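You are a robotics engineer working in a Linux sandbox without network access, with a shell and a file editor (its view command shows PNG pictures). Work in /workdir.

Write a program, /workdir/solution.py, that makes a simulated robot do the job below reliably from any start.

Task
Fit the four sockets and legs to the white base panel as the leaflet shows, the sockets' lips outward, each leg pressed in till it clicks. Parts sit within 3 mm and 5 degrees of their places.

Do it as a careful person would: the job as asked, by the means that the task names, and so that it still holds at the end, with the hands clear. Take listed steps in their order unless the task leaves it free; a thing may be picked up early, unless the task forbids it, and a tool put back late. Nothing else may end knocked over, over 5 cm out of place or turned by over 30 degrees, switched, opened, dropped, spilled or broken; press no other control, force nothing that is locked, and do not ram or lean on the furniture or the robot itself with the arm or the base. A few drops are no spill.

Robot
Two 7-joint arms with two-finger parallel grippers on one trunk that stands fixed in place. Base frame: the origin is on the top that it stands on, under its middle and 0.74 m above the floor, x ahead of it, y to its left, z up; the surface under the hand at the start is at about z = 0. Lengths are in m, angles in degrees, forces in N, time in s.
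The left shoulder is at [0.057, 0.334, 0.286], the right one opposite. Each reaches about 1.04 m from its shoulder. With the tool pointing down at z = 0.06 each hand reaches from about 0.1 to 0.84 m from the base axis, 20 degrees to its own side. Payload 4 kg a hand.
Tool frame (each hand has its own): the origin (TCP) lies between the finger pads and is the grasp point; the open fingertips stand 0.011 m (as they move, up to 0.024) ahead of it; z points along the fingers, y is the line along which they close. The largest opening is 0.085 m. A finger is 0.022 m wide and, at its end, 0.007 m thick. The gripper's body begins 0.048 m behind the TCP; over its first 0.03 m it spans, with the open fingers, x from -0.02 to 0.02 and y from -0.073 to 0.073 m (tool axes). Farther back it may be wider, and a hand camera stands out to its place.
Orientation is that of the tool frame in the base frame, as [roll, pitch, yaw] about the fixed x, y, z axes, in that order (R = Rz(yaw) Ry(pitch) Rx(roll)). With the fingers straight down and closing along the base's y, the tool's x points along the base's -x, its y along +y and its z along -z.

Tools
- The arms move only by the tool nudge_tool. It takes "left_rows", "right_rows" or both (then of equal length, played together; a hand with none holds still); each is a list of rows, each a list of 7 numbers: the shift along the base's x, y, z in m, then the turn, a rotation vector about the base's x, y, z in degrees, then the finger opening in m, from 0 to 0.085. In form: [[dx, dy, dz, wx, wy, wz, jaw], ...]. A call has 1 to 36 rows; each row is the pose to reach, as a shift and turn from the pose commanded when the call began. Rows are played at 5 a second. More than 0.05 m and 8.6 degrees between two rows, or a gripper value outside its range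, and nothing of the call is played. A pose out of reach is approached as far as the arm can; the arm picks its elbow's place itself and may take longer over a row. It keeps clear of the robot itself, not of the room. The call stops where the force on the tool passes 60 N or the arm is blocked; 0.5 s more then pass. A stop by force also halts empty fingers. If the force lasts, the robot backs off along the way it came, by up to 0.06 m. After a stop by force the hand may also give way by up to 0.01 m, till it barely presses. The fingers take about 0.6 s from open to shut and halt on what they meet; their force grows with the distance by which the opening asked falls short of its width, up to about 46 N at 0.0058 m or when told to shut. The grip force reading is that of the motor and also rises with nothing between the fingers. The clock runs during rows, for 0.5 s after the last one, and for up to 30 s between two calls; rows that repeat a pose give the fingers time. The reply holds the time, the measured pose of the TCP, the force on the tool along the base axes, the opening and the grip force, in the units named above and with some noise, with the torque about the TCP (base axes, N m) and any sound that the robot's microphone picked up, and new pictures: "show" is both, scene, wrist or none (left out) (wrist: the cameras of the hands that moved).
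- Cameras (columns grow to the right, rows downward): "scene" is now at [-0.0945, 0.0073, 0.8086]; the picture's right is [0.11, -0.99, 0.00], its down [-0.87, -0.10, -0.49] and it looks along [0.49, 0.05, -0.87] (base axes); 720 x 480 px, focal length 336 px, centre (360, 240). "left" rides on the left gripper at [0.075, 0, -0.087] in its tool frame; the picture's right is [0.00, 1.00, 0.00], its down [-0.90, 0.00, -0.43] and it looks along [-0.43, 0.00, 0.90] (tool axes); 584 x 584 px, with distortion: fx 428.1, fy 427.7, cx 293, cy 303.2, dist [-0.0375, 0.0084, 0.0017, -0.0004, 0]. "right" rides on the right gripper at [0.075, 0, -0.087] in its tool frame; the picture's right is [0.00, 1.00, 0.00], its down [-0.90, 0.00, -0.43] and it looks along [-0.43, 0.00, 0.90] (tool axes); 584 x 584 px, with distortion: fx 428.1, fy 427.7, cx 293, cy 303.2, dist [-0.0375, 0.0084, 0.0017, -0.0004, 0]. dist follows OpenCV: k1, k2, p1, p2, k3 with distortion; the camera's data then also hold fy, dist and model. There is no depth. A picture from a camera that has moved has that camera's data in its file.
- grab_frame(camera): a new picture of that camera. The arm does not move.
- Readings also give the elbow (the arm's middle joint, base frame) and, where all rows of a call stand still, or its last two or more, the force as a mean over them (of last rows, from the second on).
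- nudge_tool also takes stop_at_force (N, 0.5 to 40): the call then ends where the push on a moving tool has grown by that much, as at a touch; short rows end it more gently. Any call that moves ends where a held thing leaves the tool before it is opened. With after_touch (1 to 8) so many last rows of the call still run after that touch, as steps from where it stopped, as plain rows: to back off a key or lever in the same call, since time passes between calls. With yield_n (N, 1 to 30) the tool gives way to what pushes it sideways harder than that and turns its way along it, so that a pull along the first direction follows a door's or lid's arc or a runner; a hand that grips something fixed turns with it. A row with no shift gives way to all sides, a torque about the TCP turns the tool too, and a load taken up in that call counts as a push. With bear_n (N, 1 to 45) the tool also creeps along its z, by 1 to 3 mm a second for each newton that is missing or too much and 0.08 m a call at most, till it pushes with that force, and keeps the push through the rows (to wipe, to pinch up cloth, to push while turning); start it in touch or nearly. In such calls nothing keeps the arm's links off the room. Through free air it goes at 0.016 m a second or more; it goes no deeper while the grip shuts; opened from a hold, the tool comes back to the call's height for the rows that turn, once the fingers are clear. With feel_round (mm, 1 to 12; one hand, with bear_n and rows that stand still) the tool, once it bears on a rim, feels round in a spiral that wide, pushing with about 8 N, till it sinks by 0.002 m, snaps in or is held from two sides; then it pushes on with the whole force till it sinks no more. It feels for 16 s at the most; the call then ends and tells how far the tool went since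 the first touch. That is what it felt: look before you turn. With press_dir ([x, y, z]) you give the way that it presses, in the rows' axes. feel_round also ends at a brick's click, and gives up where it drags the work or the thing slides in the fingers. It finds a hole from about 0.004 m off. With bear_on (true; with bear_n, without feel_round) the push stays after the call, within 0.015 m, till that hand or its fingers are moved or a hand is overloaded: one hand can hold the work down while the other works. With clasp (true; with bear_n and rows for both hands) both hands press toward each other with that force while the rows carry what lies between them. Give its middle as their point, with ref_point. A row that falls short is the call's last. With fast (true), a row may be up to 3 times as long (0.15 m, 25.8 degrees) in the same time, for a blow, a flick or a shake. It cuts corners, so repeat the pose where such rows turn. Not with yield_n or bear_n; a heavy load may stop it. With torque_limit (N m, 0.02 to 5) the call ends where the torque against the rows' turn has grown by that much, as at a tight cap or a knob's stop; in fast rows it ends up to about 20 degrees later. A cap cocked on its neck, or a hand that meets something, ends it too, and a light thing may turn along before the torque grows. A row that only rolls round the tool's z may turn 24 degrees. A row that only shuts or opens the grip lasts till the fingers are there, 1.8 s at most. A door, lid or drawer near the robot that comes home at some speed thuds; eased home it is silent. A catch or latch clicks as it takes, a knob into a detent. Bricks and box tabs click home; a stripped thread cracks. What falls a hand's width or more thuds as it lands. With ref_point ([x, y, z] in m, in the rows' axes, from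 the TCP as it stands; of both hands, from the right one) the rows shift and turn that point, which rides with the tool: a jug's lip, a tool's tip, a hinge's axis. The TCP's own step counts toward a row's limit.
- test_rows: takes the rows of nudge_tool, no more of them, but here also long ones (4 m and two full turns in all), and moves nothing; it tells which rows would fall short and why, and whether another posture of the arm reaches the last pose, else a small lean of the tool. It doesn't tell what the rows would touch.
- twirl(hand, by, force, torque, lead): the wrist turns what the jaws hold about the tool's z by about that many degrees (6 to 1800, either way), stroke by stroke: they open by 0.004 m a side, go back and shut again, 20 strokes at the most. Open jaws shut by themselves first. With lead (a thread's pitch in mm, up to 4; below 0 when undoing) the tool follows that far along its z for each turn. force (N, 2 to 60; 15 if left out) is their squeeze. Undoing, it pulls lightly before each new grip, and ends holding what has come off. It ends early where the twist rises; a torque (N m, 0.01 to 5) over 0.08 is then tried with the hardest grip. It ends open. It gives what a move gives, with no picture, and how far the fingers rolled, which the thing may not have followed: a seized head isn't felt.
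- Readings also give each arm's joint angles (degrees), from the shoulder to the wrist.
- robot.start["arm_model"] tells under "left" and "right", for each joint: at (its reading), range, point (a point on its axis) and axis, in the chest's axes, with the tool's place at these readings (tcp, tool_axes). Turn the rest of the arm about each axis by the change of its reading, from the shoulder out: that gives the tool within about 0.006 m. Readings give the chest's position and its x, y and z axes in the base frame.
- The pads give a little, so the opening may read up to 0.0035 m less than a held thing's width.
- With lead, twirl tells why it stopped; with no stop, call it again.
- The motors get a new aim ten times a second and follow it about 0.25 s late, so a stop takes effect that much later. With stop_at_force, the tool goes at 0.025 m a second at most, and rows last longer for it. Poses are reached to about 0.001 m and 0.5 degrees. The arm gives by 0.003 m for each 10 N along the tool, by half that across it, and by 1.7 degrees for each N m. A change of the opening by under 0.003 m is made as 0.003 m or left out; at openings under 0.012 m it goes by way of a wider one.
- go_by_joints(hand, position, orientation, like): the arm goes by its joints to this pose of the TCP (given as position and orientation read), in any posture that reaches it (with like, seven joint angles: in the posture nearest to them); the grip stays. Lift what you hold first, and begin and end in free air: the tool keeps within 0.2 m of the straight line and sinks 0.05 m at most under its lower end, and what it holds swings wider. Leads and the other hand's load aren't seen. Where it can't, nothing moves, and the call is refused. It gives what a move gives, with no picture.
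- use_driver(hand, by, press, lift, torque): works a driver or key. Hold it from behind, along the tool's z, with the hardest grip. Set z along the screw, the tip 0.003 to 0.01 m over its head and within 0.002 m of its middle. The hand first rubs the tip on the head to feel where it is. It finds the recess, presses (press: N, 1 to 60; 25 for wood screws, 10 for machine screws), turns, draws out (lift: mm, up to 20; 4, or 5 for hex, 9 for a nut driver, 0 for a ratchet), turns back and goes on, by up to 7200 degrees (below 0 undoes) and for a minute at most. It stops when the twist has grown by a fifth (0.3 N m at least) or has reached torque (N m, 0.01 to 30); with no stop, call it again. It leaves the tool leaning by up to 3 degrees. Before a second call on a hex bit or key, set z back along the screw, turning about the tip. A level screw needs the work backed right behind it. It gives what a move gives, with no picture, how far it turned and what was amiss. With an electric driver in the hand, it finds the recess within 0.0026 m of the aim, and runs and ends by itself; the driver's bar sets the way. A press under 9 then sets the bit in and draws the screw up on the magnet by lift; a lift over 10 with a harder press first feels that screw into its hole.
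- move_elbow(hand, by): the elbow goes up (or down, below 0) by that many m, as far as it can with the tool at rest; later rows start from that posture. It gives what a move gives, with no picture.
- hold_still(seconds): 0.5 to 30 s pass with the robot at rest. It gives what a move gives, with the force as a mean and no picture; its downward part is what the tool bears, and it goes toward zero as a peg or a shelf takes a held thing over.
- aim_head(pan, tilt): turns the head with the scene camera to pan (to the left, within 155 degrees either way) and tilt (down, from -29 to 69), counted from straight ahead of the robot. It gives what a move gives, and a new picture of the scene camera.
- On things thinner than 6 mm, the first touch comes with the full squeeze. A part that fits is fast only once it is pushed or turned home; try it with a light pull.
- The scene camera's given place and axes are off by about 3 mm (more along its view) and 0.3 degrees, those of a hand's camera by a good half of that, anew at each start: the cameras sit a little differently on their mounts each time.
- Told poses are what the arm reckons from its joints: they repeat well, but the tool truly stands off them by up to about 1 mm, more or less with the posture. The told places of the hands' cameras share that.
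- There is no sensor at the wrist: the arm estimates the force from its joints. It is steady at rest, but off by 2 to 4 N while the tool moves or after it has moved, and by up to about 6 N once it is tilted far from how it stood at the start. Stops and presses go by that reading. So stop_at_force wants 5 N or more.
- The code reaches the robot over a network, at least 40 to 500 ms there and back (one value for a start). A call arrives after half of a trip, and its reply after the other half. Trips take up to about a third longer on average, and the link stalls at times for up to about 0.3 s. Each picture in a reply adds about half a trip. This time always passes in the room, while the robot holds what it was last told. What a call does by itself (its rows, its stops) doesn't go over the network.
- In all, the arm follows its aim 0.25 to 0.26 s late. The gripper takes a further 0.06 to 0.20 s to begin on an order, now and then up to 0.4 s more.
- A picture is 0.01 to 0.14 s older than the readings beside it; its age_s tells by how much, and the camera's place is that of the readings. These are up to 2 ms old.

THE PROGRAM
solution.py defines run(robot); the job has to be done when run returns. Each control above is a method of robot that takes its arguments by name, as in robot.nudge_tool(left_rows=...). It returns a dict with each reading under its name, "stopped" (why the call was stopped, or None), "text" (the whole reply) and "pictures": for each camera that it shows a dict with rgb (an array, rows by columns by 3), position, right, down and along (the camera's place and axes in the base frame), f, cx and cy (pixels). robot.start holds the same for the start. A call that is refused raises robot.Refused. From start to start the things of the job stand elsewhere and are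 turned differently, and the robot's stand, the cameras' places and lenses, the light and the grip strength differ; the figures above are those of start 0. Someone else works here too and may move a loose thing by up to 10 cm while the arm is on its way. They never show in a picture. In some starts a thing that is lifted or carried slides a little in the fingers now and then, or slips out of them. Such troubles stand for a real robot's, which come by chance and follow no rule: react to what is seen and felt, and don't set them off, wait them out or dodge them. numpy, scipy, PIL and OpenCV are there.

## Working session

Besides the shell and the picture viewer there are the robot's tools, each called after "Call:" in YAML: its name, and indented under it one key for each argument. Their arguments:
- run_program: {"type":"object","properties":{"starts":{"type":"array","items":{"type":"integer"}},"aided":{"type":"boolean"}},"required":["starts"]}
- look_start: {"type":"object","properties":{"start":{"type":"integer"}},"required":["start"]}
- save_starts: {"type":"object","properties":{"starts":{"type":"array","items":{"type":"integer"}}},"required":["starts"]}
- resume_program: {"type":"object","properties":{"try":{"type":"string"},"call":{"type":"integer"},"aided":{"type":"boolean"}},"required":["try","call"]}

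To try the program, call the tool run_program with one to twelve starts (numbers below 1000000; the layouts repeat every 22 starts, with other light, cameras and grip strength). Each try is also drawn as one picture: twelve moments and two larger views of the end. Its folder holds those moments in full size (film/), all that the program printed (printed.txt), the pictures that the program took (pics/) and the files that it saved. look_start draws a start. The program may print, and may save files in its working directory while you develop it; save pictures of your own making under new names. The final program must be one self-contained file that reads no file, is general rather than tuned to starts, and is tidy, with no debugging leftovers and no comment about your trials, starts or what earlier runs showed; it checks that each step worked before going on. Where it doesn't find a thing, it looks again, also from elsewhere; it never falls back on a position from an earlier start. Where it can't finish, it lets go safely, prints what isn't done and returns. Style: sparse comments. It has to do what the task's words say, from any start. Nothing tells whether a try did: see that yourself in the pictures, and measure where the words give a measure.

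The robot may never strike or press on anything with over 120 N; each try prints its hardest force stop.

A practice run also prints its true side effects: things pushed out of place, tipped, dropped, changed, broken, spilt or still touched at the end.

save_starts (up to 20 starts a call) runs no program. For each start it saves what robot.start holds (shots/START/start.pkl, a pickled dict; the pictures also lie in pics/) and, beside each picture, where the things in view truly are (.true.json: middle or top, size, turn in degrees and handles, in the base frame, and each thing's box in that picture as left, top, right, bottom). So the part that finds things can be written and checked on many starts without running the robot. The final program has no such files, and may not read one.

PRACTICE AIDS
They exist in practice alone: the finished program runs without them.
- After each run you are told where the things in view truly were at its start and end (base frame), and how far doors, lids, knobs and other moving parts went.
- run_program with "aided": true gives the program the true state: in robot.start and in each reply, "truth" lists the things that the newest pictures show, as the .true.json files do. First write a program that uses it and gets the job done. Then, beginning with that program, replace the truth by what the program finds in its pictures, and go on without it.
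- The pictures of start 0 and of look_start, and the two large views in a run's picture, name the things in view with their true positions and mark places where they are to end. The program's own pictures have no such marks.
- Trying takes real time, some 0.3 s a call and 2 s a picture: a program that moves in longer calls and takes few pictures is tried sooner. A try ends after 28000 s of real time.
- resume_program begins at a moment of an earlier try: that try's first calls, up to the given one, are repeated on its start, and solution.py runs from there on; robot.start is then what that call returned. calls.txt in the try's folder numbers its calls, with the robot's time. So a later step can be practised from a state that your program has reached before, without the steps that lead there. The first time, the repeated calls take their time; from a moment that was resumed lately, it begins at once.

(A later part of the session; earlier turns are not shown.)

Call:
run_program:
  starts: [527,526,554,508,513,524,544,539]

```text
start 527: the program ran to its end; ended at 550 s after 188 calls; force stops 0; side effects: none; picture: runs/023_start527/film.png
truly, at the start (base frame, m): cabinet base panel middle [0.482, 0.022, 0.009], turned 88.0 degrees; leg socket middle [0.617, -0.197, 0.021], turned 24.0 degrees; leg socket middle [0.397, -0.239, 0.021], turned 175.0 degrees; leg socket middle [0.65, 0.181, 0.021], turned -92.0 degrees; leg socket middle [0.335, 0.408, 0.031], turned -30.0 degrees; plinth leg middle [0.551, -0.399, 0.041], turned 92.0 degrees; plinth leg middle [0.548, -0.309, 0.041], turned 92.0 degrees; plinth leg middle [0.55, 0.295, 0.041], turned 90.0 degrees; plinth leg middle [0.55, 0.385, 0.041], turned 90.0 degrees; leg parts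 board middle [0.48, 0.34, 0.02], turned 90.0 degrees; leg leaflet middle [0.173, -0.009, 0.133], turned 92.0 degrees; leg parts board middle [0.48, -0.356, 0.02], turned 92.0 degrees
truly, at the end (base frame, m): cabinet base panel middle [0.482, 0.022, 0.009], turned 88.0 degrees; leg socket middle [0.561, -0.147, 0.028], turned -92.0 degrees; leg socket middle [0.392, -0.142, 0.028], turned -92.0 degrees; leg socket middle [0.572, 0.186, 0.028], turned 88.0 degrees; leg socket middle [0.402, 0.191, 0.028], turned 88.0 degrees; plinth leg middle [0.392, -0.125, 0.079], turned -153.0 degrees; plinth leg middle [0.562, -0.131, 0.079], turned 154.0 degrees; plinth leg middle [0.571, 0.169, 0.079], turned 22.0 degrees; plinth leg middle [0.402, 0.174, 0.079], turned -2.0 degrees; leg parts board middle [0.48, -0.356, 0.02], turned 92.0 degrees; leg parts board middle [0.48, 0.34, 0.02], turned 90.0 degrees
Trouble: the leg left the fingers
Done: four sockets and four legs are in.

start 526: the program ran to its end; ended at 495 s after 168 calls; force stops 0; side effects: none; picture: runs/023_start526/film.png
truly, at the start (base frame, m): cabinet base panel middle [0.465, 0.0, 0.009], turned 90.0 degrees; leg socket middle [0.364, -0.498, 0.021], turned 118.0 degrees; leg socket middle [0.413, -0.289, 0.031], turned -89.0 degrees; leg socket middle [0.407, 0.224, 0.025], turned 19.0 degrees; leg socket middle [0.527, 0.477, 0.021], turned 135.0 degrees; plinth leg middle [0.571, -0.401, 0.041], turned 98.0 degrees; plinth leg middle [0.559, -0.312, 0.041], turned 98.0 degrees; plinth leg middle [0.55, 0.295, 0.041], turned 90.0 degrees; plinth leg middle [0.55, 0.385, 0.041], turned 90.0 degrees; leg parts board middle [0.48, 0.34, 0.02], turned 90.0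 degrees; leg leaflet middle [0.173, 0.028, 0.133], turned 92.0 degrees; leg parts board middle [0.496, -0.366, 0.02], turned 98.0 degrees
truly, at the end (base frame, m): cabinet base panel middle [0.465, 0.0, 0.009], turned 90.0 degrees; leg socket middle [0.55, -0.167, 0.028], turned -90.0 degrees; leg socket middle [0.38, -0.167, 0.028], turned -90.0 degrees; leg socket middle [0.38, 0.166, 0.028], turned 90.0 degrees; leg socket middle [0.55, 0.166, 0.028], turned 90.0 degrees; plinth leg middle [0.38, -0.15, 0.079], turned -180.0 degrees; plinth leg middle [0.55, -0.15, 0.079], turned 156.0 degrees; plinth leg middle [0.55, 0.149, 0.079], turned 23.0 degrees; plinth leg middle [0.38, 0.15, 0.079], turned 0.0 degrees; leg parts board middle [0.496, -0.366, 0.02], turned 98.0 degrees; leg parts board middle [0.48, 0.34, 0.02], turned 90.0 degrees
Done: four sockets and four legs are in.

start 554: the program ran to its end; ended at 516 s after 189 calls; force stops 0; side effects: none; picture: runs/023_start554/film.png
truly, at the start (base frame, m): cabinet base panel middle [0.467, 0.013, 0.009], turned 92.0 degrees; leg socket middle [0.432, -0.208, 0.021], turned 179.0 degrees; leg socket middle [0.343, -0.493, 0.021], turned -130.0 degrees; leg socket middle [0.517, 0.477, 0.021], turned 165.0 degrees; leg socket middle [0.406, 0.313, 0.035], turned 106.0 degrees; plinth leg middle [0.524, -0.392, 0.041], turned 91.0 degrees; plinth leg middle [0.523, -0.302, 0.041], turned 91.0 degrees; plinth leg middle [0.569, 0.282, 0.041], turned 90.0 degrees; plinth leg middle [0.569, 0.372, 0.041], turned 90.0 degrees; leg parts board middle [0.499, 0.327, 0.02], turned 90.0 degrees; leg parts board middle [0.453, -0.348, 0.02], turned 91.0 degrees; leg leaflet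 middle [0.178, -0.023, 0.133], turned 92.0 degrees
truly, at the end (base frame, m): cabinet base panel middle [0.467, 0.013, 0.009], turned 92.0 degrees; leg socket middle [0.387, -0.156, 0.028], turned -88.0 degrees; leg socket middle [0.557, -0.151, 0.028], turned -88.0 degrees; leg socket middle [0.547, 0.181, 0.028], turned 92.0 degrees; leg socket middle [0.377, 0.176, 0.028], turned 92.0 degrees; plinth leg middle [0.387, -0.14, 0.079], turned -178.0 degrees; plinth leg middle [0.557, -0.135, 0.079], turned 157.0 degrees; plinth leg middle [0.548, 0.165, 0.079], turned 26.0 degrees; plinth leg middle [0.378, 0.16, 0.079], turned 2.0 degrees; leg parts board middle [0.453, -0.348, 0.02], turned 91.0 degrees; leg parts board middle [0.499, 0.327, 0.02], turned 90.0 degrees
Trouble: the leg left the fingers
Done: four sockets and four legs are in.

start 508: the program ran to its end; ended at 520 s after 172 calls; force stops 0; side effects: none; picture: runs/023_start508/film.png
truly, at the start (base frame, m): cabinet base panel middle [0.479, 0.014, 0.009], turned 84.0 degrees; leg socket middle [0.481, -0.497, 0.022], turned 96.0 degrees; leg socket middle [0.323, -0.422, 0.024], turned 169.0 degrees; leg socket middle [0.438, 0.469, 0.021], turned -3.0 degrees; leg socket middle [0.328, 0.312, 0.025], turned -136.0 degrees; plinth leg middle [0.569, -0.383, 0.041], turned 110.0 degrees; plinth leg middle [0.538, -0.298, 0.041], turned 110.0 degrees; plinth leg middle [0.55, 0.295, 0.041], turned 90.0 degrees; plinth leg middle [0.55, 0.385, 0.041], turned 90.0 degrees; leg parts board middle [0.488, -0.365, 0.02], turned 110.0 degrees; leg parts board middle [0.48, 0.34, 0.02], turned 90.0 degrees; leg leaflet middle [0.18, -0.01, 0.133], turned 87.0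 degrees
truly, at the end (base frame, m): cabinet base panel middle [0.479, 0.014, 0.009], turned 84.0 degrees; leg socket middle [0.547, -0.16, 0.028], turned -96.0 degrees; leg socket middle [0.378, -0.144, 0.028], turned -96.0 degrees; leg socket middle [0.58, 0.171, 0.028], turned 85.0 degrees; leg socket middle [0.41, 0.188, 0.028], turned 84.0 degrees; plinth leg middle [0.38, -0.128, 0.079], turned -174.0 degrees; plinth leg middle [0.549, -0.144, 0.079], turned 162.0 degrees; plinth leg middle [0.578, 0.155, 0.079], turned 19.0 degrees; plinth leg middle [0.409, 0.171, 0.079], turned 6.0 degrees; leg parts board middle [0.488, -0.365, 0.02], turned 110.0 degrees; leg parts board middle [0.48, 0.34, 0.02], turned 90.0 degrees
Done: four sockets and four legs are in.

start 513: the program ran to its end; ended at 604 s after 212 calls; force stops 0; side effects: none; picture: runs/023_start513/film.png
truly, at the start (base frame, m): cabinet base panel middle [0.465, 0.0, 0.009], turned 90.0 degrees; leg socket middle [0.365, -0.413, 0.035], turned -145.0 degrees; leg socket middle [0.377, -0.264, 0.031], turned -65.0 degrees; leg socket middle [0.329, 0.292, 0.029], turned 84.0 degrees; leg socket middle [0.534, 0.224, 0.025], turned 5.0 degrees; plinth leg middle [0.554, -0.399, 0.041], turned 88.0 degrees; plinth leg middle [0.556, -0.309, 0.041], turned 88.0 degrees; plinth leg middle [0.55, 0.295, 0.041], turned 90.0 degrees; plinth leg middle [0.55, 0.385, 0.041], turned 90.0 degrees; leg parts board middle [0.48, 0.34, 0.02], turned 90.0 degrees; leg parts board middle [0.485, -0.352, 0.02], turned 88.0 degrees; leg leaflet middle [0.155, -0.014, 0.133], turned 90.0 degrees
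truly, at the end (base frame, m): cabinet base panel middle [0.465, 0.0, 0.009], turned 90.0 degrees; leg socket middle [0.55, -0.167, 0.028], turned -90.0 degrees; leg socket middle [0.38, -0.166, 0.028], turned -90.0 degrees; leg socket middle [0.38, 0.167, 0.028], turned 90.0 degrees; leg socket middle [0.55, 0.167, 0.028], turned 90.0 degrees; plinth leg middle [0.38, -0.15, 0.079], turned 180.0 degrees; plinth leg middle [0.55, -0.15, 0.079], turned 155.0 degrees; plinth leg middle [0.55, 0.15, 0.079], turned 24.0 degrees; plinth leg middle [0.38, 0.15, 0.079], turned 0.0 degrees; leg parts board middle [0.485, -0.352, 0.02], turned 88.0 degrees; leg parts board middle [0.48, 0.34, 0.02], turned 90.0 degrees
Trouble: the right arm has no way there
Done: four sockets and four legs are in.

start 524: the program ran to its end; ended at 650 s after 218 calls; force stops 0; side effects: none; picture: runs/023_start524/film.png
truly, at the start (base frame, m): cabinet base panel middle [0.465, 0.0, 0.009], turned 90.0 degrees; leg socket middle [0.331, -0.428, 0.021], turned -72.0 degrees; leg socket middle [0.333, -0.277, 0.021], turned 92.0 degrees; leg socket middle [0.356, 0.242, 0.021], turned 175.0 degrees; leg socket middle [0.304, 0.369, 0.021], turned -115.0 degrees; plinth leg middle [0.568, -0.403, 0.041], turned 89.0 degrees; plinth leg middle [0.57, -0.313, 0.041], turned 89.0 degrees; plinth leg middle [0.55, 0.295, 0.041], turned 90.0 degrees; plinth leg middle [0.55, 0.385, 0.041], turned 90.0 degrees; leg parts board middle [0.48, 0.34, 0.02], turned 90.0 degrees; leg leaflet middle [0.177, -0.012, 0.133], turned 93.0 degrees; leg parts board middle [0.499, -0.357, 0.02], turned 89.0 degrees
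truly, at the end (base frame, m): cabinet base panel middle [0.465, 0.0, 0.009], turned 90.0 degrees; leg socket middle [0.38, -0.167, 0.028], turned -90.0 degrees; leg socket middle [0.55, -0.166, 0.028], turned -90.0 degrees; leg socket middle [0.38, 0.167, 0.028], turned 90.0 degrees; leg socket middle [0.55, 0.166, 0.028], turned 90.0 degrees; plinth leg middle [0.38, -0.15, 0.079], turned -180.0 degrees; plinth leg middle [0.55, -0.15, 0.079], turned 156.0 degrees; plinth leg middle [0.55, 0.15, 0.079], turned 24.0 degrees; plinth leg middle [0.38, 0.15, 0.079], turned 112.0 degrees; leg parts board middle [0.499, -0.357, 0.02], turned 89.0 degrees; leg parts board middle [0.48, 0.34, 0.02], turned 90.0 degrees
Trouble: the leg left the fingers
Done: four sockets and four legs are in.

start 544: the program ran to its end; ended at 620 s after 202 calls; force stops 0; side effects: none; picture: runs/023_start544/film.png
truly, at the start (base frame, m): cabinet base panel middle [0.574, -0.019, 0.009], turned 89.0 degrees; leg socket middle [0.592, -0.518, 0.021], turned -49.0 degrees; leg socket middle [0.483, -0.396, 0.035], turned -136.0 degrees; leg socket middle [0.542, 0.21, 0.025], turned 153.0 degrees; leg socket middle [0.431, 0.273, 0.021], turned -93.0 degrees; plinth leg middle [0.613, -0.422, 0.041], turned 79.0 degrees; plinth leg middle [0.63, -0.333, 0.041], turned 79.0 degrees; plinth leg middle [0.665, 0.275, 0.041], turned 89.0 degrees; plinth leg middle [0.666, 0.365, 0.041], turned 89.0 degrees; leg parts board middle [0.553, -0.365, 0.02], turned 79.0 degrees; leg parts board middle [0.596, 0.321, 0.02], turned 89.0 degrees; leg leaflet middle [0.247, -0.017, 0.133], turned 100.0 degrees
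truly, at the end (base frame, m): cabinet base panel middle [0.574, -0.019, 0.009], turned 89.0 degrees; leg socket middle [0.656, -0.187, 0.028], turned -91.0 degrees; leg socket middle [0.486, -0.183, 0.028], turned -91.0 degrees; leg socket middle [0.493, 0.15, 0.028], turned 89.0 degrees; leg socket middle [0.663, 0.146, 0.028], turned 89.0 degrees; plinth leg middle [0.486, -0.167, 0.079], turned 166.0 degrees; plinth leg middle [0.656, -0.17, 0.079], turned 154.0 degrees; plinth leg middle [0.662, 0.13, 0.079], turned 11.0 degrees; plinth leg middle [0.492, 0.133, 0.079], turned 11.0 degrees; leg parts board middle [0.553, -0.365, 0.02], turned 79.0 degrees; leg parts board middle [0.596, 0.321, 0.02], turned 89.0 degrees
Trouble: the socket isn't where it was
Trouble: the left arm stopped: stopped in row 3 (left hand): the arm was blocked; the commanded pose is now the measured one
Done: four sockets and four legs are in.

start 539: the program ran to its end; ended at 673 s after 236 calls; force stops 0; side effects: none; picture: runs/023_start539/film.png
truly, at the start (base frame, m): cabinet base panel middle [0.454, 0.005, 0.009], turned 88.0 degrees; leg socket middle [0.342, -0.477, 0.021], turned 103.0 degrees; leg socket middle [0.412, -0.284, 0.034], turned 131.0 degrees; leg socket middle [0.63, 0.184, 0.021], turned -64.0 degrees; leg socket middle [0.385, 0.461, 0.021], turned -9.0 degrees; plinth leg middle [0.548, -0.388, 0.041], turned 98.0 degrees; plinth leg middle [0.535, -0.298, 0.041], turned 98.0 degrees; plinth leg middle [0.549, 0.289, 0.041], turned 89.0 degrees; plinth leg middle [0.551, 0.379, 0.041], turned 89.0 degrees; leg leaflet middle [0.184, -0.008, 0.133], turned 94.0 degrees; leg parts board middle [0.48, 0.336, 0.02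], turned 89.0 degrees; leg parts board middle [0.472, -0.353, 0.02], turned 98.0 degrees
truly, at the end (base frame, m): cabinet base panel middle [0.454, 0.005, 0.009], turned 88.0 degrees; leg socket middle [0.533, -0.164, 0.028], turned -92.0 degrees; leg socket middle [0.363, -0.158, 0.028], turned -92.0 degrees; leg socket middle [0.545, 0.168, 0.028], turned 88.0 degrees; leg socket middle [0.375, 0.175, 0.028], turned 88.0 degrees; plinth leg middle [0.364, -0.142, 0.079], turned 10.0 degrees; plinth leg middle [0.534, -0.148, 0.079], turned 154.0 degrees; plinth leg middle [0.544, 0.152, 0.079], turned 22.0 degrees; plinth leg middle [0.375, 0.158, 0.079], turned -2.0 degrees; leg parts board middle [0.472, -0.352, 0.02], turned 98.0 degrees; leg parts board middle [0.48, 0.336, 0.02], turned 89.0 degrees
Trouble: the socket left the fingers
Trouble: the leg left the fingers
Trouble: the leg left the fingers
Done: four sockets and four legs are in.
```

```bash
cd /workdir && wc -l src/*.py solution.py && ls runs | tail -20
```

```text
   186 src/a_geom.py
    57 src/a_zdebug.py
    36 src/b_parts.py
   177 src/c_view.py
   225 src/d_find.py
   109 src/e_arm.py
   182 src/f_hand.py
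   238 src/g_plan.py
   458 src/h_job.py
  1668 solution.py
  3336 total
018_start17
018_start18
018_start19
018_start20
018_start21
018_start22
019_start1
019_start2
019_start3
019_start4
019_start6
019_start7
023_start508
023_start513
023_start524
023_start526
023_start527
023_start539
023_start544
023_start554
```

```bash
cd /workdir && cat src/a_geom.py src/a_zdebug.py src/b_parts.py src/c_view.py
```

```text
"""Fit four sockets and four legs to a cabinet base panel."""
import copy
import functools
import re

import cv2
import numpy as np
from scipy import sparse
from scipy.spatial.transform import Rotation

MM = 0.001
X, Y, Z = np.eye(3)
FLIP = np.diag([1.0, -1.0, -1.0])


# ---------------------------------------------------------------- poses

def unit(v):
    v = np.asarray(v, float)
    return v / np.maximum(np.linalg.norm(v, axis=-1, keepdims=True), 1e-12)


def from_rotvec(w):
    return cv2.Rodrigues(np.array(w, float))[0]


def rotvec(R):
    return Rotation.from_matrix(R).as_rotvec()


def turn(axis, degrees):
    return from_rotvec(unit(axis) * np.radians(degrees))


def swing(a, b):
    """The smallest rotation that takes direction a to direction b."""
    w = np.cross(a, b)
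    if np.linalg.norm(w) < 1e-9:
        return np.eye(3) if a @ b > 0 else turn(np.cross(a, [0.6, 0.8, 0.01]), 180)
    return from_rotvec(unit(w) * np.arctan2(np.linalg.norm(w), a @ b))


def angle(a, b):
    return np.degrees(np.arccos(np.clip(unit(a) @ unit(b), -1, 1)))


def pose(R=np.eye(3), p=(0, 0, 0)):
    T = np.eye(4)
    T[:3, :3], T[:3, 3] = R, p
    return T


def inverse(T):
    return pose(T[:3, :3].T, -T[:3, :3].T @ T[:3, 3])


def apply(T, points):
    return np.asarray(points, float) @ T[:3, :3].T + T[:3, 3]


def shifted(T, d):
    return pose(T[:3, :3], T[:3, 3] + d)


def nudged(T, step):
    """T shifted by step[:3] and turned about its origin by step[3:]."""
    return pose(from_rotvec(step[3:]) @ T[:3, :3], T[:3, 3] + step[:3])


def difference(A, B):
    return np.r_[A[:3, 3] - B[:3, 3], rotvec(A[:3, :3] @ B[:3, :3].T)]


def apart(A, B):
    d = difference(A, B)
    return np.linalg.norm(d[:3]), np.degrees(np.linalg.norm(d[3:]))


def heading(v):
    return np.degrees(np.arctan2(v[1], v[0]))


# ---------------------------------------------------------------- shapes of the parts

def circle(r, x=0.0, y=0.0, n=40):
    a = np.arange(n) * 2 * np.pi / n
    return np.c_[x + r * np.cos(a), y + r * np.sin(a)]


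def rectangle(x0, x1, y0, y1):
    return np.array([(x0, y0), (x1, y0), (x1, y1), (x0, y1)], float)


def rounded(corners, r):
    points = []
    for a, b, c in zip(np.roll(corners, 1, 0), corners, np.roll(corners, -1, 0)):
        u, v = unit(b - a), unit(c - b)
        bend = np.arccos(u @ v)
        centre = b - u * r * np.tan(bend / 2) + r * np.array([-u[1], u[0]])
        t = np.arctan2(-u[0], u[1]) + np.linspace(0, bend, 2 + int(bend * 1.5))
        points += list(centre + r * np.c_[np.cos(t), np.sin(t)])
    return np.array(points)


class Prism:
    """A convex outline, counter-clockwise, raised from z0 to z1. Given in mm."""

    def __init__(self, outline, z0, z1, rims=(True, True), spacing=3.0):
        self.outline, self.z, self.rims = outline * MM, np.array([z0, z1]) * MM, rims
        side = np.roll(self.outline, -1, 0) - self.outline
        self.normals = unit(np.c_[side[:, 1], -side[:, 0], np.zeros(len(side))])
        offsets = (self.normals[:, :2] * self.outline).sum(1)
        self.planes = np.r_[self.normals, [-Z, Z]], np.r_[offsets, -self.z[0], self.z[1]]
        counts = np.maximum(np.round(np.linalg.norm(side, axis=1) / (spacing * MM)), 1).astype(int)
        self.side_of = np.repeat(np.arange(len(side)), counts)
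        along = np.concatenate([(np.arange(n) + 0.5) / n for n in counts])
        self.rim = self.outline[self.side_of] + side[self.side_of] * along[:, None]
        self.levels = np.linspace(*self.z, int((z1 - z0) / spacing) + 3)[1:-1]
        self.corners = np.vstack([np.c_[self.outline, np.full(len(side), z)] for z in self.z])

    def edges(self, eye):
        """Points, tangents and outward directions of the edges that face the eye."""
        facing = self.normals @ eye > self.planes[1][:-2]
        found = []
        for z, up, wanted in zip(self.z, (-1, 1), self.rims):
            keep = (facing[self.side_of] | ((eye[2] - z) * up > 0)) & wanted
            normals = self.normals[self.side_of[keep]]
            found.append((np.c_[self.rim[keep], np.full(keep.sum(), z)],
                          normals[:, [1, 0, 2]] * [-1, 1, 0], normals + up * Z))
        n = len(self.levels)
        for i in np.flatnonzero(facing != np.roll(facing, 1)):
            found.append((np.c_[np.tile(self.outline[i], (n, 1)), self.levels], np.tile(Z, (n, 1)),
                          np.tile(self.normals[i] + self.normals[i - 1], (n, 1))))
        return [np.vstack(column) for column in zip(*found)]

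    def span(self, eye, points):
        """Where the rays from the eye through the points enter and leave; a point lies at 1."""
        normals, offsets = self.planes
        rate = (points - eye) @ normals.T
        t = (offsets - 0.15 * MM - normals @ eye) / np.where(np.abs(rate) < 1e-12, 1e-12, rate)
        return np.where(rate < 0, t, 0).max(1), np.where(rate >= 0, t, np.inf).min(1)

    def depth(self, points):
        """How far the points lie inside."""
        return (self.planes[1] - points @ self.planes[0].T).min(1)


class Shape:
    """Prisms, and mouths: chamfered holes (x, y, z, outer radius, inner radius, chamfer depth)."""

    def __init__(self, prisms, mouths=(), middle=(0, 0, 0)):
        self.prisms, self.mouths, self.middle = prisms, np.array(mouths, float) * MM, np.array(middle) * MM
        self.corners = np.vstack([p.corners for p in prisms])

    def edges(self, eye):
        """Visible edge points, their directions across the line of sight, and which are outline."""
        found = [p.edges(eye) for p in self.prisms]
        ring = np.c_[circle(1), np.zeros(40)]
        for x, y, z, outer, inner, depth in self.mouths:
            if eye[2] > z:
                found.append((ring * outer + [x, y, z], np.cross(Z, ring), ring))
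        points, tangents, outward = (np.vstack(column) for column in zip(*found))
        across = unit(np.cross(tangents, points - eye))
        across *= np.sign((across * outward).sum(1))[:, None]
        seen, outline = np.ones(len(points), bool), np.ones(len(points), bool)
        for p in self.prisms:
            near, far = p.span(eye, np.r_[points, points + across * 0.8 * MM])
            hit = (near < far).reshape(2, -1)
            seen &= ~(hit[0] & (near[:len(points)] < 1))
            outline &= ~hit[1]
        points, across, outline = points[seen], across[seen], outline[seen]
        for x, y, z, outer, inner, depth in self.mouths:
            if eye[2] > z and depth:
                low = ring * inner + [x, y, z - depth]
                at_top = low + (eye - low) * depth / (eye[2] - z + depth)
                keep = np.hypot(at_top[:, 0] - x, at_top[:, 1] - y) < outer - 0.4 * MM
                points = np.r_[points, low[keep]]
                across = np.r_[across, unit(np.cross(np.cross(Z, ring), low - eye))[keep]]
                outline = np.r_[outline, np.zeros(keep.sum(), bool)]
        return points, across, outline


def hulls(shape, T):
    return [apply(T, p.corners) for p in shape.prisms]


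import os, pickle, time  #DBG
LOG, KEEP = [], []  #DBG
np.set_printoptions(precision=3, suppress=True, linewidth=200)  #DBG
def dbg(*a, quiet=True):  #DBG
    line = ' '.join(str(x) for x in a)  #DBG
    LOG.append(line)  #DBG
    if not quiet: print(line)  #DBG
def dump():  #DBG
    open('dbg.txt', 'w').write('\n'.join(LOG) + '\n')  #DBG
    pickle.dump(KEEP, open('keep.pkl', 'wb'))  #DBG
def mm(T): return '%s mm %s deg' % (np.round(T[:3, 3] * 1000, 1), np.round(np.degrees(rotvec(T[:3, :3])), 1))  #DBG
def keep(arm, panel):  #DBG
    r = {k: v for k, v in arm.reply.items() if k != 'truth'}  #DBG
    r['pictures'] = {arm.name: dict(r['pictures'][arm.name])}  #DBG
    r['pictures'][arm.name]['rgb'] = cv2.imencode('.png', r['pictures'][arm.name]['rgb'])[1]  #DBG
    KEEP.append((arm.name, len(LOG), r, arm.mount, arm.brown, panel, arm.held and (NAMES[arm.held.shape], arm.held.grip)))  #DBG
    dbg('  view #%d' % (len(KEEP) - 1))  #DBG
DROP, TUMBLE, ODD = 0.0, 0.0, 0.0  #DBG
def sabotage(robot, job):  #DBG
    rng, state = np.random.default_rng(int(abs(robot.start['left_position'][0] * 1e4 + robot.start['pictures']['scene']['position'][1] * 1e7))), {'part': None, 'n': 0}  #DBG
    class Proxy:  #DBG
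        def __getattr__(self, k): return getattr(robot, k)  #DBG
        def nudge_tool(self, **kw):  #DBG
            arm = job.arms[0 if 'left_rows' in kw else 1]  #DBG
            rows = kw[arm.name + '_rows']  #DBG
            if arm.held is not None and arm.held is not state['part']:  #DBG
                state['part'], state['at'] = arm.held, (rng.integers(1, 32) if rng.random() < DROP and state['n'] < 5 else 10 ** 6)  #DBG
            if arm.held is not None and 'stop_at_force' not in kw:  #DBG
                k, state['at'] = state['at'], state['at'] - len(rows)  #DBG
                if 0 <= k < len(rows):  #DBG
                    state['n'] += 1  #DBG
                    rows = rows[:k] + [r[:6] + [arm.held.width + 0.012] for r in rows[k:k + 2]]  #DBG
                    kw[arm.name + '_rows'] = rows[-34:] + [rows[-1]] * 2  #DBG
                    robot.nudge_tool(**kw)  #DBG
                    dbg('SABOTAGE')  #DBG
                    return robot.nudge_tool(**{arm.name + '_rows': [[0] * 6 + [arm.jaw]] * 3})  #DBG
            return robot.nudge_tool(**kw)  #DBG
    for arm in job.arms: arm.robot = Proxy()  #DBG
    deliver, choose, plain = job.deliver, job.choose, grasps_of  #DBG
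    def tumble(arm):  #DBG
        if rng.random() < (TUMBLE if arm.held.shape is SOCKET else TUMBLE / 3) and state['n'] < 4:  #DBG
            for _ in range(60):  #DBG
                T = pose(turn(turn(Z, rng.uniform(0, 360)) @ X, rng.uniform(70, 115)) @ downward(rng.uniform(0, 360)), (job.centre + rng.uniform(-.08, .05), arm.side * rng.uniform(0, .4), rng.uniform(.11, .16)))  #DBG
                poses, _ = arm.route(arm.joints, arm.aim, T, job.terrain(), hand_points(arm.gap, arm.held))  #DBG
                if poses and job.terrain().clearance(apply(T, hand_points(OPEN, arm.held))) > .03:  #DBG
                    state['n'] += 1; arm.play(poses + [T]); arm.held = None; arm.grip(OPEN); dbg('SABOTAGE'); arm.move(shifted(T, Z * .08))  #DBG
                    raise Trouble('tumbled')  #DBG
        deliver(arm)  #DBG
    def odd_choice(shape):  #DBG
        if rng.random() < ODD and state['n'] < 4:  #DBG
            w = rng.choice([PLATE, PLATE_FACES] if shape is SOCKET else [SPIGOT, FOOT_FACES])  #DBG
            globals()['grasps_of'] = lambda s: [g for g in plain(s) if g[3] == w]  #DBG
            c = job.best_of([(0, job.arms_for(p.middle())[0], p, None) for p in job.loose(shape)])  #DBG
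            globals()['grasps_of'] = plain  #DBG
            if c: state['n'] += 1; return c  #DBG
        return choose(shape)  #DBG
    job.deliver, job.choose = tumble, odd_choice  #DBG
# Socket frame: origin under the plate on the tube's axis, x toward the lip, z up the tube.
TUBE_TOP, PLATE_TOP, PEG_LENGTH = 31 * MM, 5 * MM, 11 * MM
SOCKET = Shape([Prism(rounded(np.array([(-28.9, -28.9), (30, -28.9), (61.9, -17.9), (61.9, 17.9),
                                        (30, 28.9), (-28.9, 28.9)]), 5), 0.3, 4.7),
                Prism(circle(21), 4.7, 30.9, (False, True)),
                Prism(circle(7.2, -16, n=16), -10.6, 0.3, (True, False)),
                Prism(circle(4.8, 26, n=12), -10.6, 0.3, (True, False))],
               [(0, 0, 30.9, 16.6, 14.75, 2.1)], (12, 0, 9))

# Leg frame: origin in the middle of the foot's sole, z toward the spigot.
LEG_LENGTH, COLLAR_END = 105 * MM, 82 * MM
LEG = Shape([Prism(circle(26.1), 0, 1, (True, False)),
             Prism(circle(27.05), 1, 8.1),
             Prism(circle(11.5, n=24), 11.5, 29.9, (False, False)),
             Prism(circle(17.05, n=32), 29.9, 78, (True, False)),
             Prism(circle(18, n=32), 78, 81.7),
             Prism(circle(14.5, n=32), 81.7, 103, (False, True))], middle=(0, 0, 48))

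# Panel frame: origin in the middle of the top face, y along the long side.
PANEL_TOP = 18 * MM
CORNERS = [(sx, sy) for sy in (1, -1) for sx in (-1, 1)]
HOLES = [(85 * sx, y * sy, 0, r, 0, 0) for sx, sy in CORNERS for y, r in ((134, 8.2), (176, 5.7))]
PANEL = Shape([Prism(rectangle(-130, 130, -200, 200), -0.4, 0, (False, True), 5)], HOLES)
SEATS = [pose(turn(Z, 90 * sy), (0.085 * sx, 0.15 * sy, 0)) for sx, sy in CORNERS]

# Board frame: origin on the table under its middle, x toward the feet of its two legs.
BOARD = Shape([Prism(rectangle(-140, 140, -90, 90), 0, 12)]
              + [Prism(rectangle(-125, -35, y - 4, y + 4), 0, 26) for y in (-61, -29, 29, 61)]
              + [Prism(rectangle(x - 4, x + 4, y - 24, y + 24), 0, 40) for x in (54, 86) for y in (-45, 45)])

# The leaflet's stand is a wedge; its outline stands upright once it is turned by UPRIGHT.
LEAFLET = Shape([Prism(np.array([(-97.0, 0), (97, 0), (-53, 267), (-62, 267)]), -210, 210)])
UPRIGHT = turn(X, 90)
NAMES = {SOCKET: "socket", LEG: "leg"}


# ---------------------------------------------------------------- pictures and model fitting

def ramp(value, low, high):
    return np.clip((value - low) / (high - low), 0, 1).astype(np.float32)


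def sample(image, at, border=cv2.BORDER_REPLICATE):
    at = np.asarray(at, np.float32)
    if at.size == 0:
        return np.zeros(at.shape[:2] + image.shape[2:], np.float32)
    return cv2.remap(image, at[..., 0], at[..., 1], cv2.INTER_LINEAR, borderMode=border)


class View:
    """One picture with its camera. The parts are grey, the panel white, table and boards brown."""

    def __init__(self, picture, hidden=()):
        axes = np.array([picture["right"], picture["down"], picture["along"]], float).T
        self.T = self.told = pose(Rotation.from_matrix(axes).as_matrix(), picture["position"])
        self.f = np.array([picture["f"], picture.get("fy", picture["f"])], float)
        self.centre = np.array([picture["cx"], picture["cy"]], float)
        self.dist = np.array(picture.get("dist", np.zeros(5)), float)
        self.rgb = cv2.GaussianBlur(np.asarray(picture["rgb"], np.float32), (0, 0), 0.8)
        self.light = self.rgb.mean(2)
        smooth = cv2.GaussianBlur(self.rgb, (0, 0), 0.8)
        self.blueness = np.log((smooth[..., 2] + 3) / (smooth[..., 0] + 3))
        self.slopes = np.dstack([cv2.Sobel(c, cv2.CV_32F, dx, 1 - dx) / 8 for dx in (1, 0)
                                 for c in (self.light, smooth[..., 2] - smooth[..., 0])])
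        self.clear = np.zeros(self.light.shape, np.float32)
        self.clear[4:-18, 4:-4] = 1
        self.clear *= 1 - self.cover(hidden, 4)
        self.brown = self.grey = self.white = None

    def sort_colours(self, brown, panel=None):
        """Sets the masks. On the panel only what is darker than its surroundings counts as grey."""
        self.brown, self.grey = brown, ramp(self.blueness - brown + 0.14 * ramp(self.light, 60, 30), 0.13, 0.27)
        self.white = self.grey * ramp(self.light, 95, 165)
        if panel is not None:
            on_panel = self.cover(hulls(PANEL, panel), 3) > 0
            if on_panel.any():
                size = int(0.1 * self.f[0] / max(self.T[2, 3], 0.15) / 4) | 1
                backdrop = np.where(on_panel, self.light, np.percentile(self.light[on_panel], 80))[::4, ::4]
                backdrop = cv2.morphologyEx(backdrop.astype(np.float32), cv2.MORPH_CLOSE, np.ones((size, size)))
                self.grey *= 1 - on_panel * ramp(self.light / cv2.resize(backdrop + 1, on_panel.shape[::-1]), 0.6, 0.85)

    def project(self, points):
        local = (np.asarray(points) - self.T[:3, 3]) @ self.T[:3, :3]
        x, y = (np.clip(local[..., i] / np.maximum(local[..., 2], 1e-3), -4, 4) for i in (0, 1))
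        k1, k2, p1, p2, k3 = self.dist
        r = np.minimum(x * x + y * y, 2)
        gain = 1 + r * (k1 + r * (k2 + r * k3))
        return self.centre + self.f * np.stack([x * gain + 2 * p1 * x * y + p2 * (r + 2 * x * x),
                                                y * gain + 2 * p2 * x * y + p1 * (r + 2 * y * y)], -1)

    def cover(self, hulls, margin=0):
        """The mask of the pixels that these convex bodies cover."""
        mask = np.zeros(self.light.shape, np.uint8)
        for points in hulls:
            cv2.fillConvexPoly(mask, cv2.convexHull(np.round(self.project(points)).astype(np.int32)), 1)
        return cv2.dilate(mask, np.ones((2 * margin + 1,) * 2, np.uint8))

    def masked(self, mask):
        view = copy.copy(self)
        view.clear = self.clear * mask
        return view

    def behind(self, things):
        """This view without the pixels that the things cover."""
        return self.masked(1 - self.cover([h for thing in things for h in hulls(*thing)], 3))

    def shows(self, pixels):
        return sample(self.clear, pixels.reshape(-1, 1, 2), cv2.BORDER_CONSTANT).reshape(pixels.shape[:-1]) > 0.5

    def edges(self, shape, T):
        """The shape's edges that this view can show: points, pixels, normals, outline flags, scale."""
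        points, across, outline = shape.edges(apply(inverse(T), self.T[:3, 3]))
        points, across = apply(T, points), across @ T[:3, :3].T
        along = unit(np.cross(across, points - self.T[:3, 3]))
        pixels, ahead, aside = self.project(np.array([points, points + along * 1e-4, points + across * 1e-4]))
        normals = unit(ahead - pixels)[:, ::-1] * [1, -1]
        scale = ((aside - pixels) * normals).sum(1) / 1e-4
        normals *= np.sign(scale)[:, None]
        keep = self.shows(pixels) & (np.abs(scale) > 1)
        return points[keep], across[keep], pixels[keep], normals[keep], outline[keep], np.abs(scale[keep])


def nearest_edges(view, pixels, normals, outline, reach, bright):
    """Offset in pixels along each normal to the likeliest edge, and that edge's weight."""
    steps = np.arange(-np.ceil(reach) - 1, np.ceil(reach) + 1.1, 0.5)
    at = pixels[:, None] + normals[:, None] * steps[:, None]
    slopes = sample(view.slopes, at)
    nx, ny = normals[:, :1, None], normals[:, 1:, None]
    rise = slopes[..., :2] * nx + slopes[..., 2:] * ny
    across = np.linalg.norm(rise, axis=2)
    aslant = np.linalg.norm(slopes[..., :2] * ny - slopes[..., 2:] * nx, axis=2)
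    level = sample(view.light, at).mean(1, keepdims=True) + 25
    before, here, after = across[:, :-2], across[:, 1:-1], across[:, 2:]
    strength = np.maximum(here - 1.5 * aslant[:, 1:-1] - 0.35, 0) / level
    weight = np.where((here >= before) & (here > after), strength / (strength + 0.015), 0)
    inner, outer = at[:, 1:-1] - 2.5 * normals[:, None], at[:, 1:-1] + 2.5 * normals[:, None]
    if bright:
        falling = rise[:, 1:-1, 0] * np.where(outline, -1, 1)[:, None]
        solid = np.where(outline[:, None, None], inner, outer)
        weight *= ramp(falling / level, 0.01, 0.05) * ramp(sample(view.light, solid), 60, 110)
    else:
        weight *= 0.1 + 0.9 * ramp(sample(view.grey, inner), 0.1, 0.6)
        weight *= 1 - 0.5 * outline[:, None] * sample(view.grey, outer)
    best = (weight * np.exp(-(steps[1:-1] / reach) ** 2)).argmax(1)
    i = np.arange(len(pixels)), best
    fine = 0.25 * (before[i] - after[i]) / np.minimum(before[i] - 2 * here[i] + after[i], -1e-6)
    return steps[1:-1][best] + np.clip(fine, -0.25, 0.25), weight[i]


def pulls(view, shape, T, reach):
    """Edge points, their directions, how far the picture pulls each of them, and with what weight."""
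    points, across, pixels, normals, outline, scale = view.edges(shape, T)
    if len(points) == 0:
        return points, across, scale, scale
    span = max(reach * MM * np.median(scale), 1.5)
    offset, weight = nearest_edges(view, pixels, normals, outline, span, shape is PANEL)
    return points, across, offset / scale, weight * (scale / (1 + 0.5 * span)) ** 2 / (1 + (2 * offset / span) ** 2)


def fit_together(bodies, T, reaches, leeway):
    """Draws a frame onto the edges of its bodies, each (shape, pose in the frame, view).

    The reaches, in mm, narrow from step to step; the leeway tells how far the frame may give.
    """
    first, stiffness = T, np.diag(1 / np.square(leeway))
    for reach in reaches:
        H, g = stiffness.copy(), stiffness @ difference(first, T)
        for shape, offset, view in bodies:
            points, across, pull, weight = pulls(view, shape, T @ offset, reach)
            J = np.c_[across, np.cross(points - T[:3, 3], across)]
            H += J.T @ (J * weight[:, None])
            g += J.T @ (weight * pull)
        T = nudged(T, np.linalg.solve(H, g))
    return T


def fit(shape, T, views, reaches, leeway=(0.02, 0.02, 0.02, 0.5, 0.5, 0.5)):
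    return fit_together([(shape, np.eye(4), view) for view in views], T, reaches, leeway)


def calibrate(views, panel):
    """How a hand's camera sits on its mount, and the panel, from views of it at several wrist turns."""
    leeway = np.r_[0.02, 0.02, 0.001, 0.002, 0.002, 0.2, [0.002] * 3, [0.004] * 3, [0.0003] * 3 * len(views)]
    x = np.zeros(len(leeway))
    for reach in (6, 4, 3, 2, 1.5, 1, 1):
        H, g, T = np.diag(leeway ** -2), -x / leeway ** 2, nudged(panel, x[:6])
        for i, view in enumerate(views):
            own = slice(12 + 3 * i, 15 + 3 * i)
            view.T = shifted(view.told @ nudged(np.eye(4), x[6:12]), x[own])
            points, across, pull, weight = pulls(view, PANEL, T, reach)
            J = np.zeros((len(points), len(x)))
            J[:, :6] = np.c_[across, np.cross(points - T[:3, 3], across)]
            J[:, 6:12] = -np.c_[across @ view.T[:3, :3], np.cross(points - view.T[:3, 3], across) @ view.T[:3, :3]]
            J[:, own] = -across
            H += J.T @ (J * weight[:, None])
            g += J.T @ (weight * pull)
        x += np.linalg.solve(H, g)
    mount = nudged(np.eye(4), x[6:12])
    for view in views:
        view.T = view.told @ mount
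    return mount, nudged(panel, x[:6])


def support(shape, T, views):
    """How well the edges in the views bear the pose out, from 0 to 1; few edges prove little."""
    total, count = 0.0, 1.0
    for view in views:
        points, across, pixels, normals, outline, scale = view.edges(shape, T)
        if len(points):
            near = 0.8 + 0.3 * MM * scale
            offset, weight = nearest_edges(view, pixels, normals, outline, 2 * near.max(), shape is PANEL)
            total, count = total + (weight * np.exp(-(offset / near) ** 2)).sum(), count + len(points) + 40
    return total / count
```

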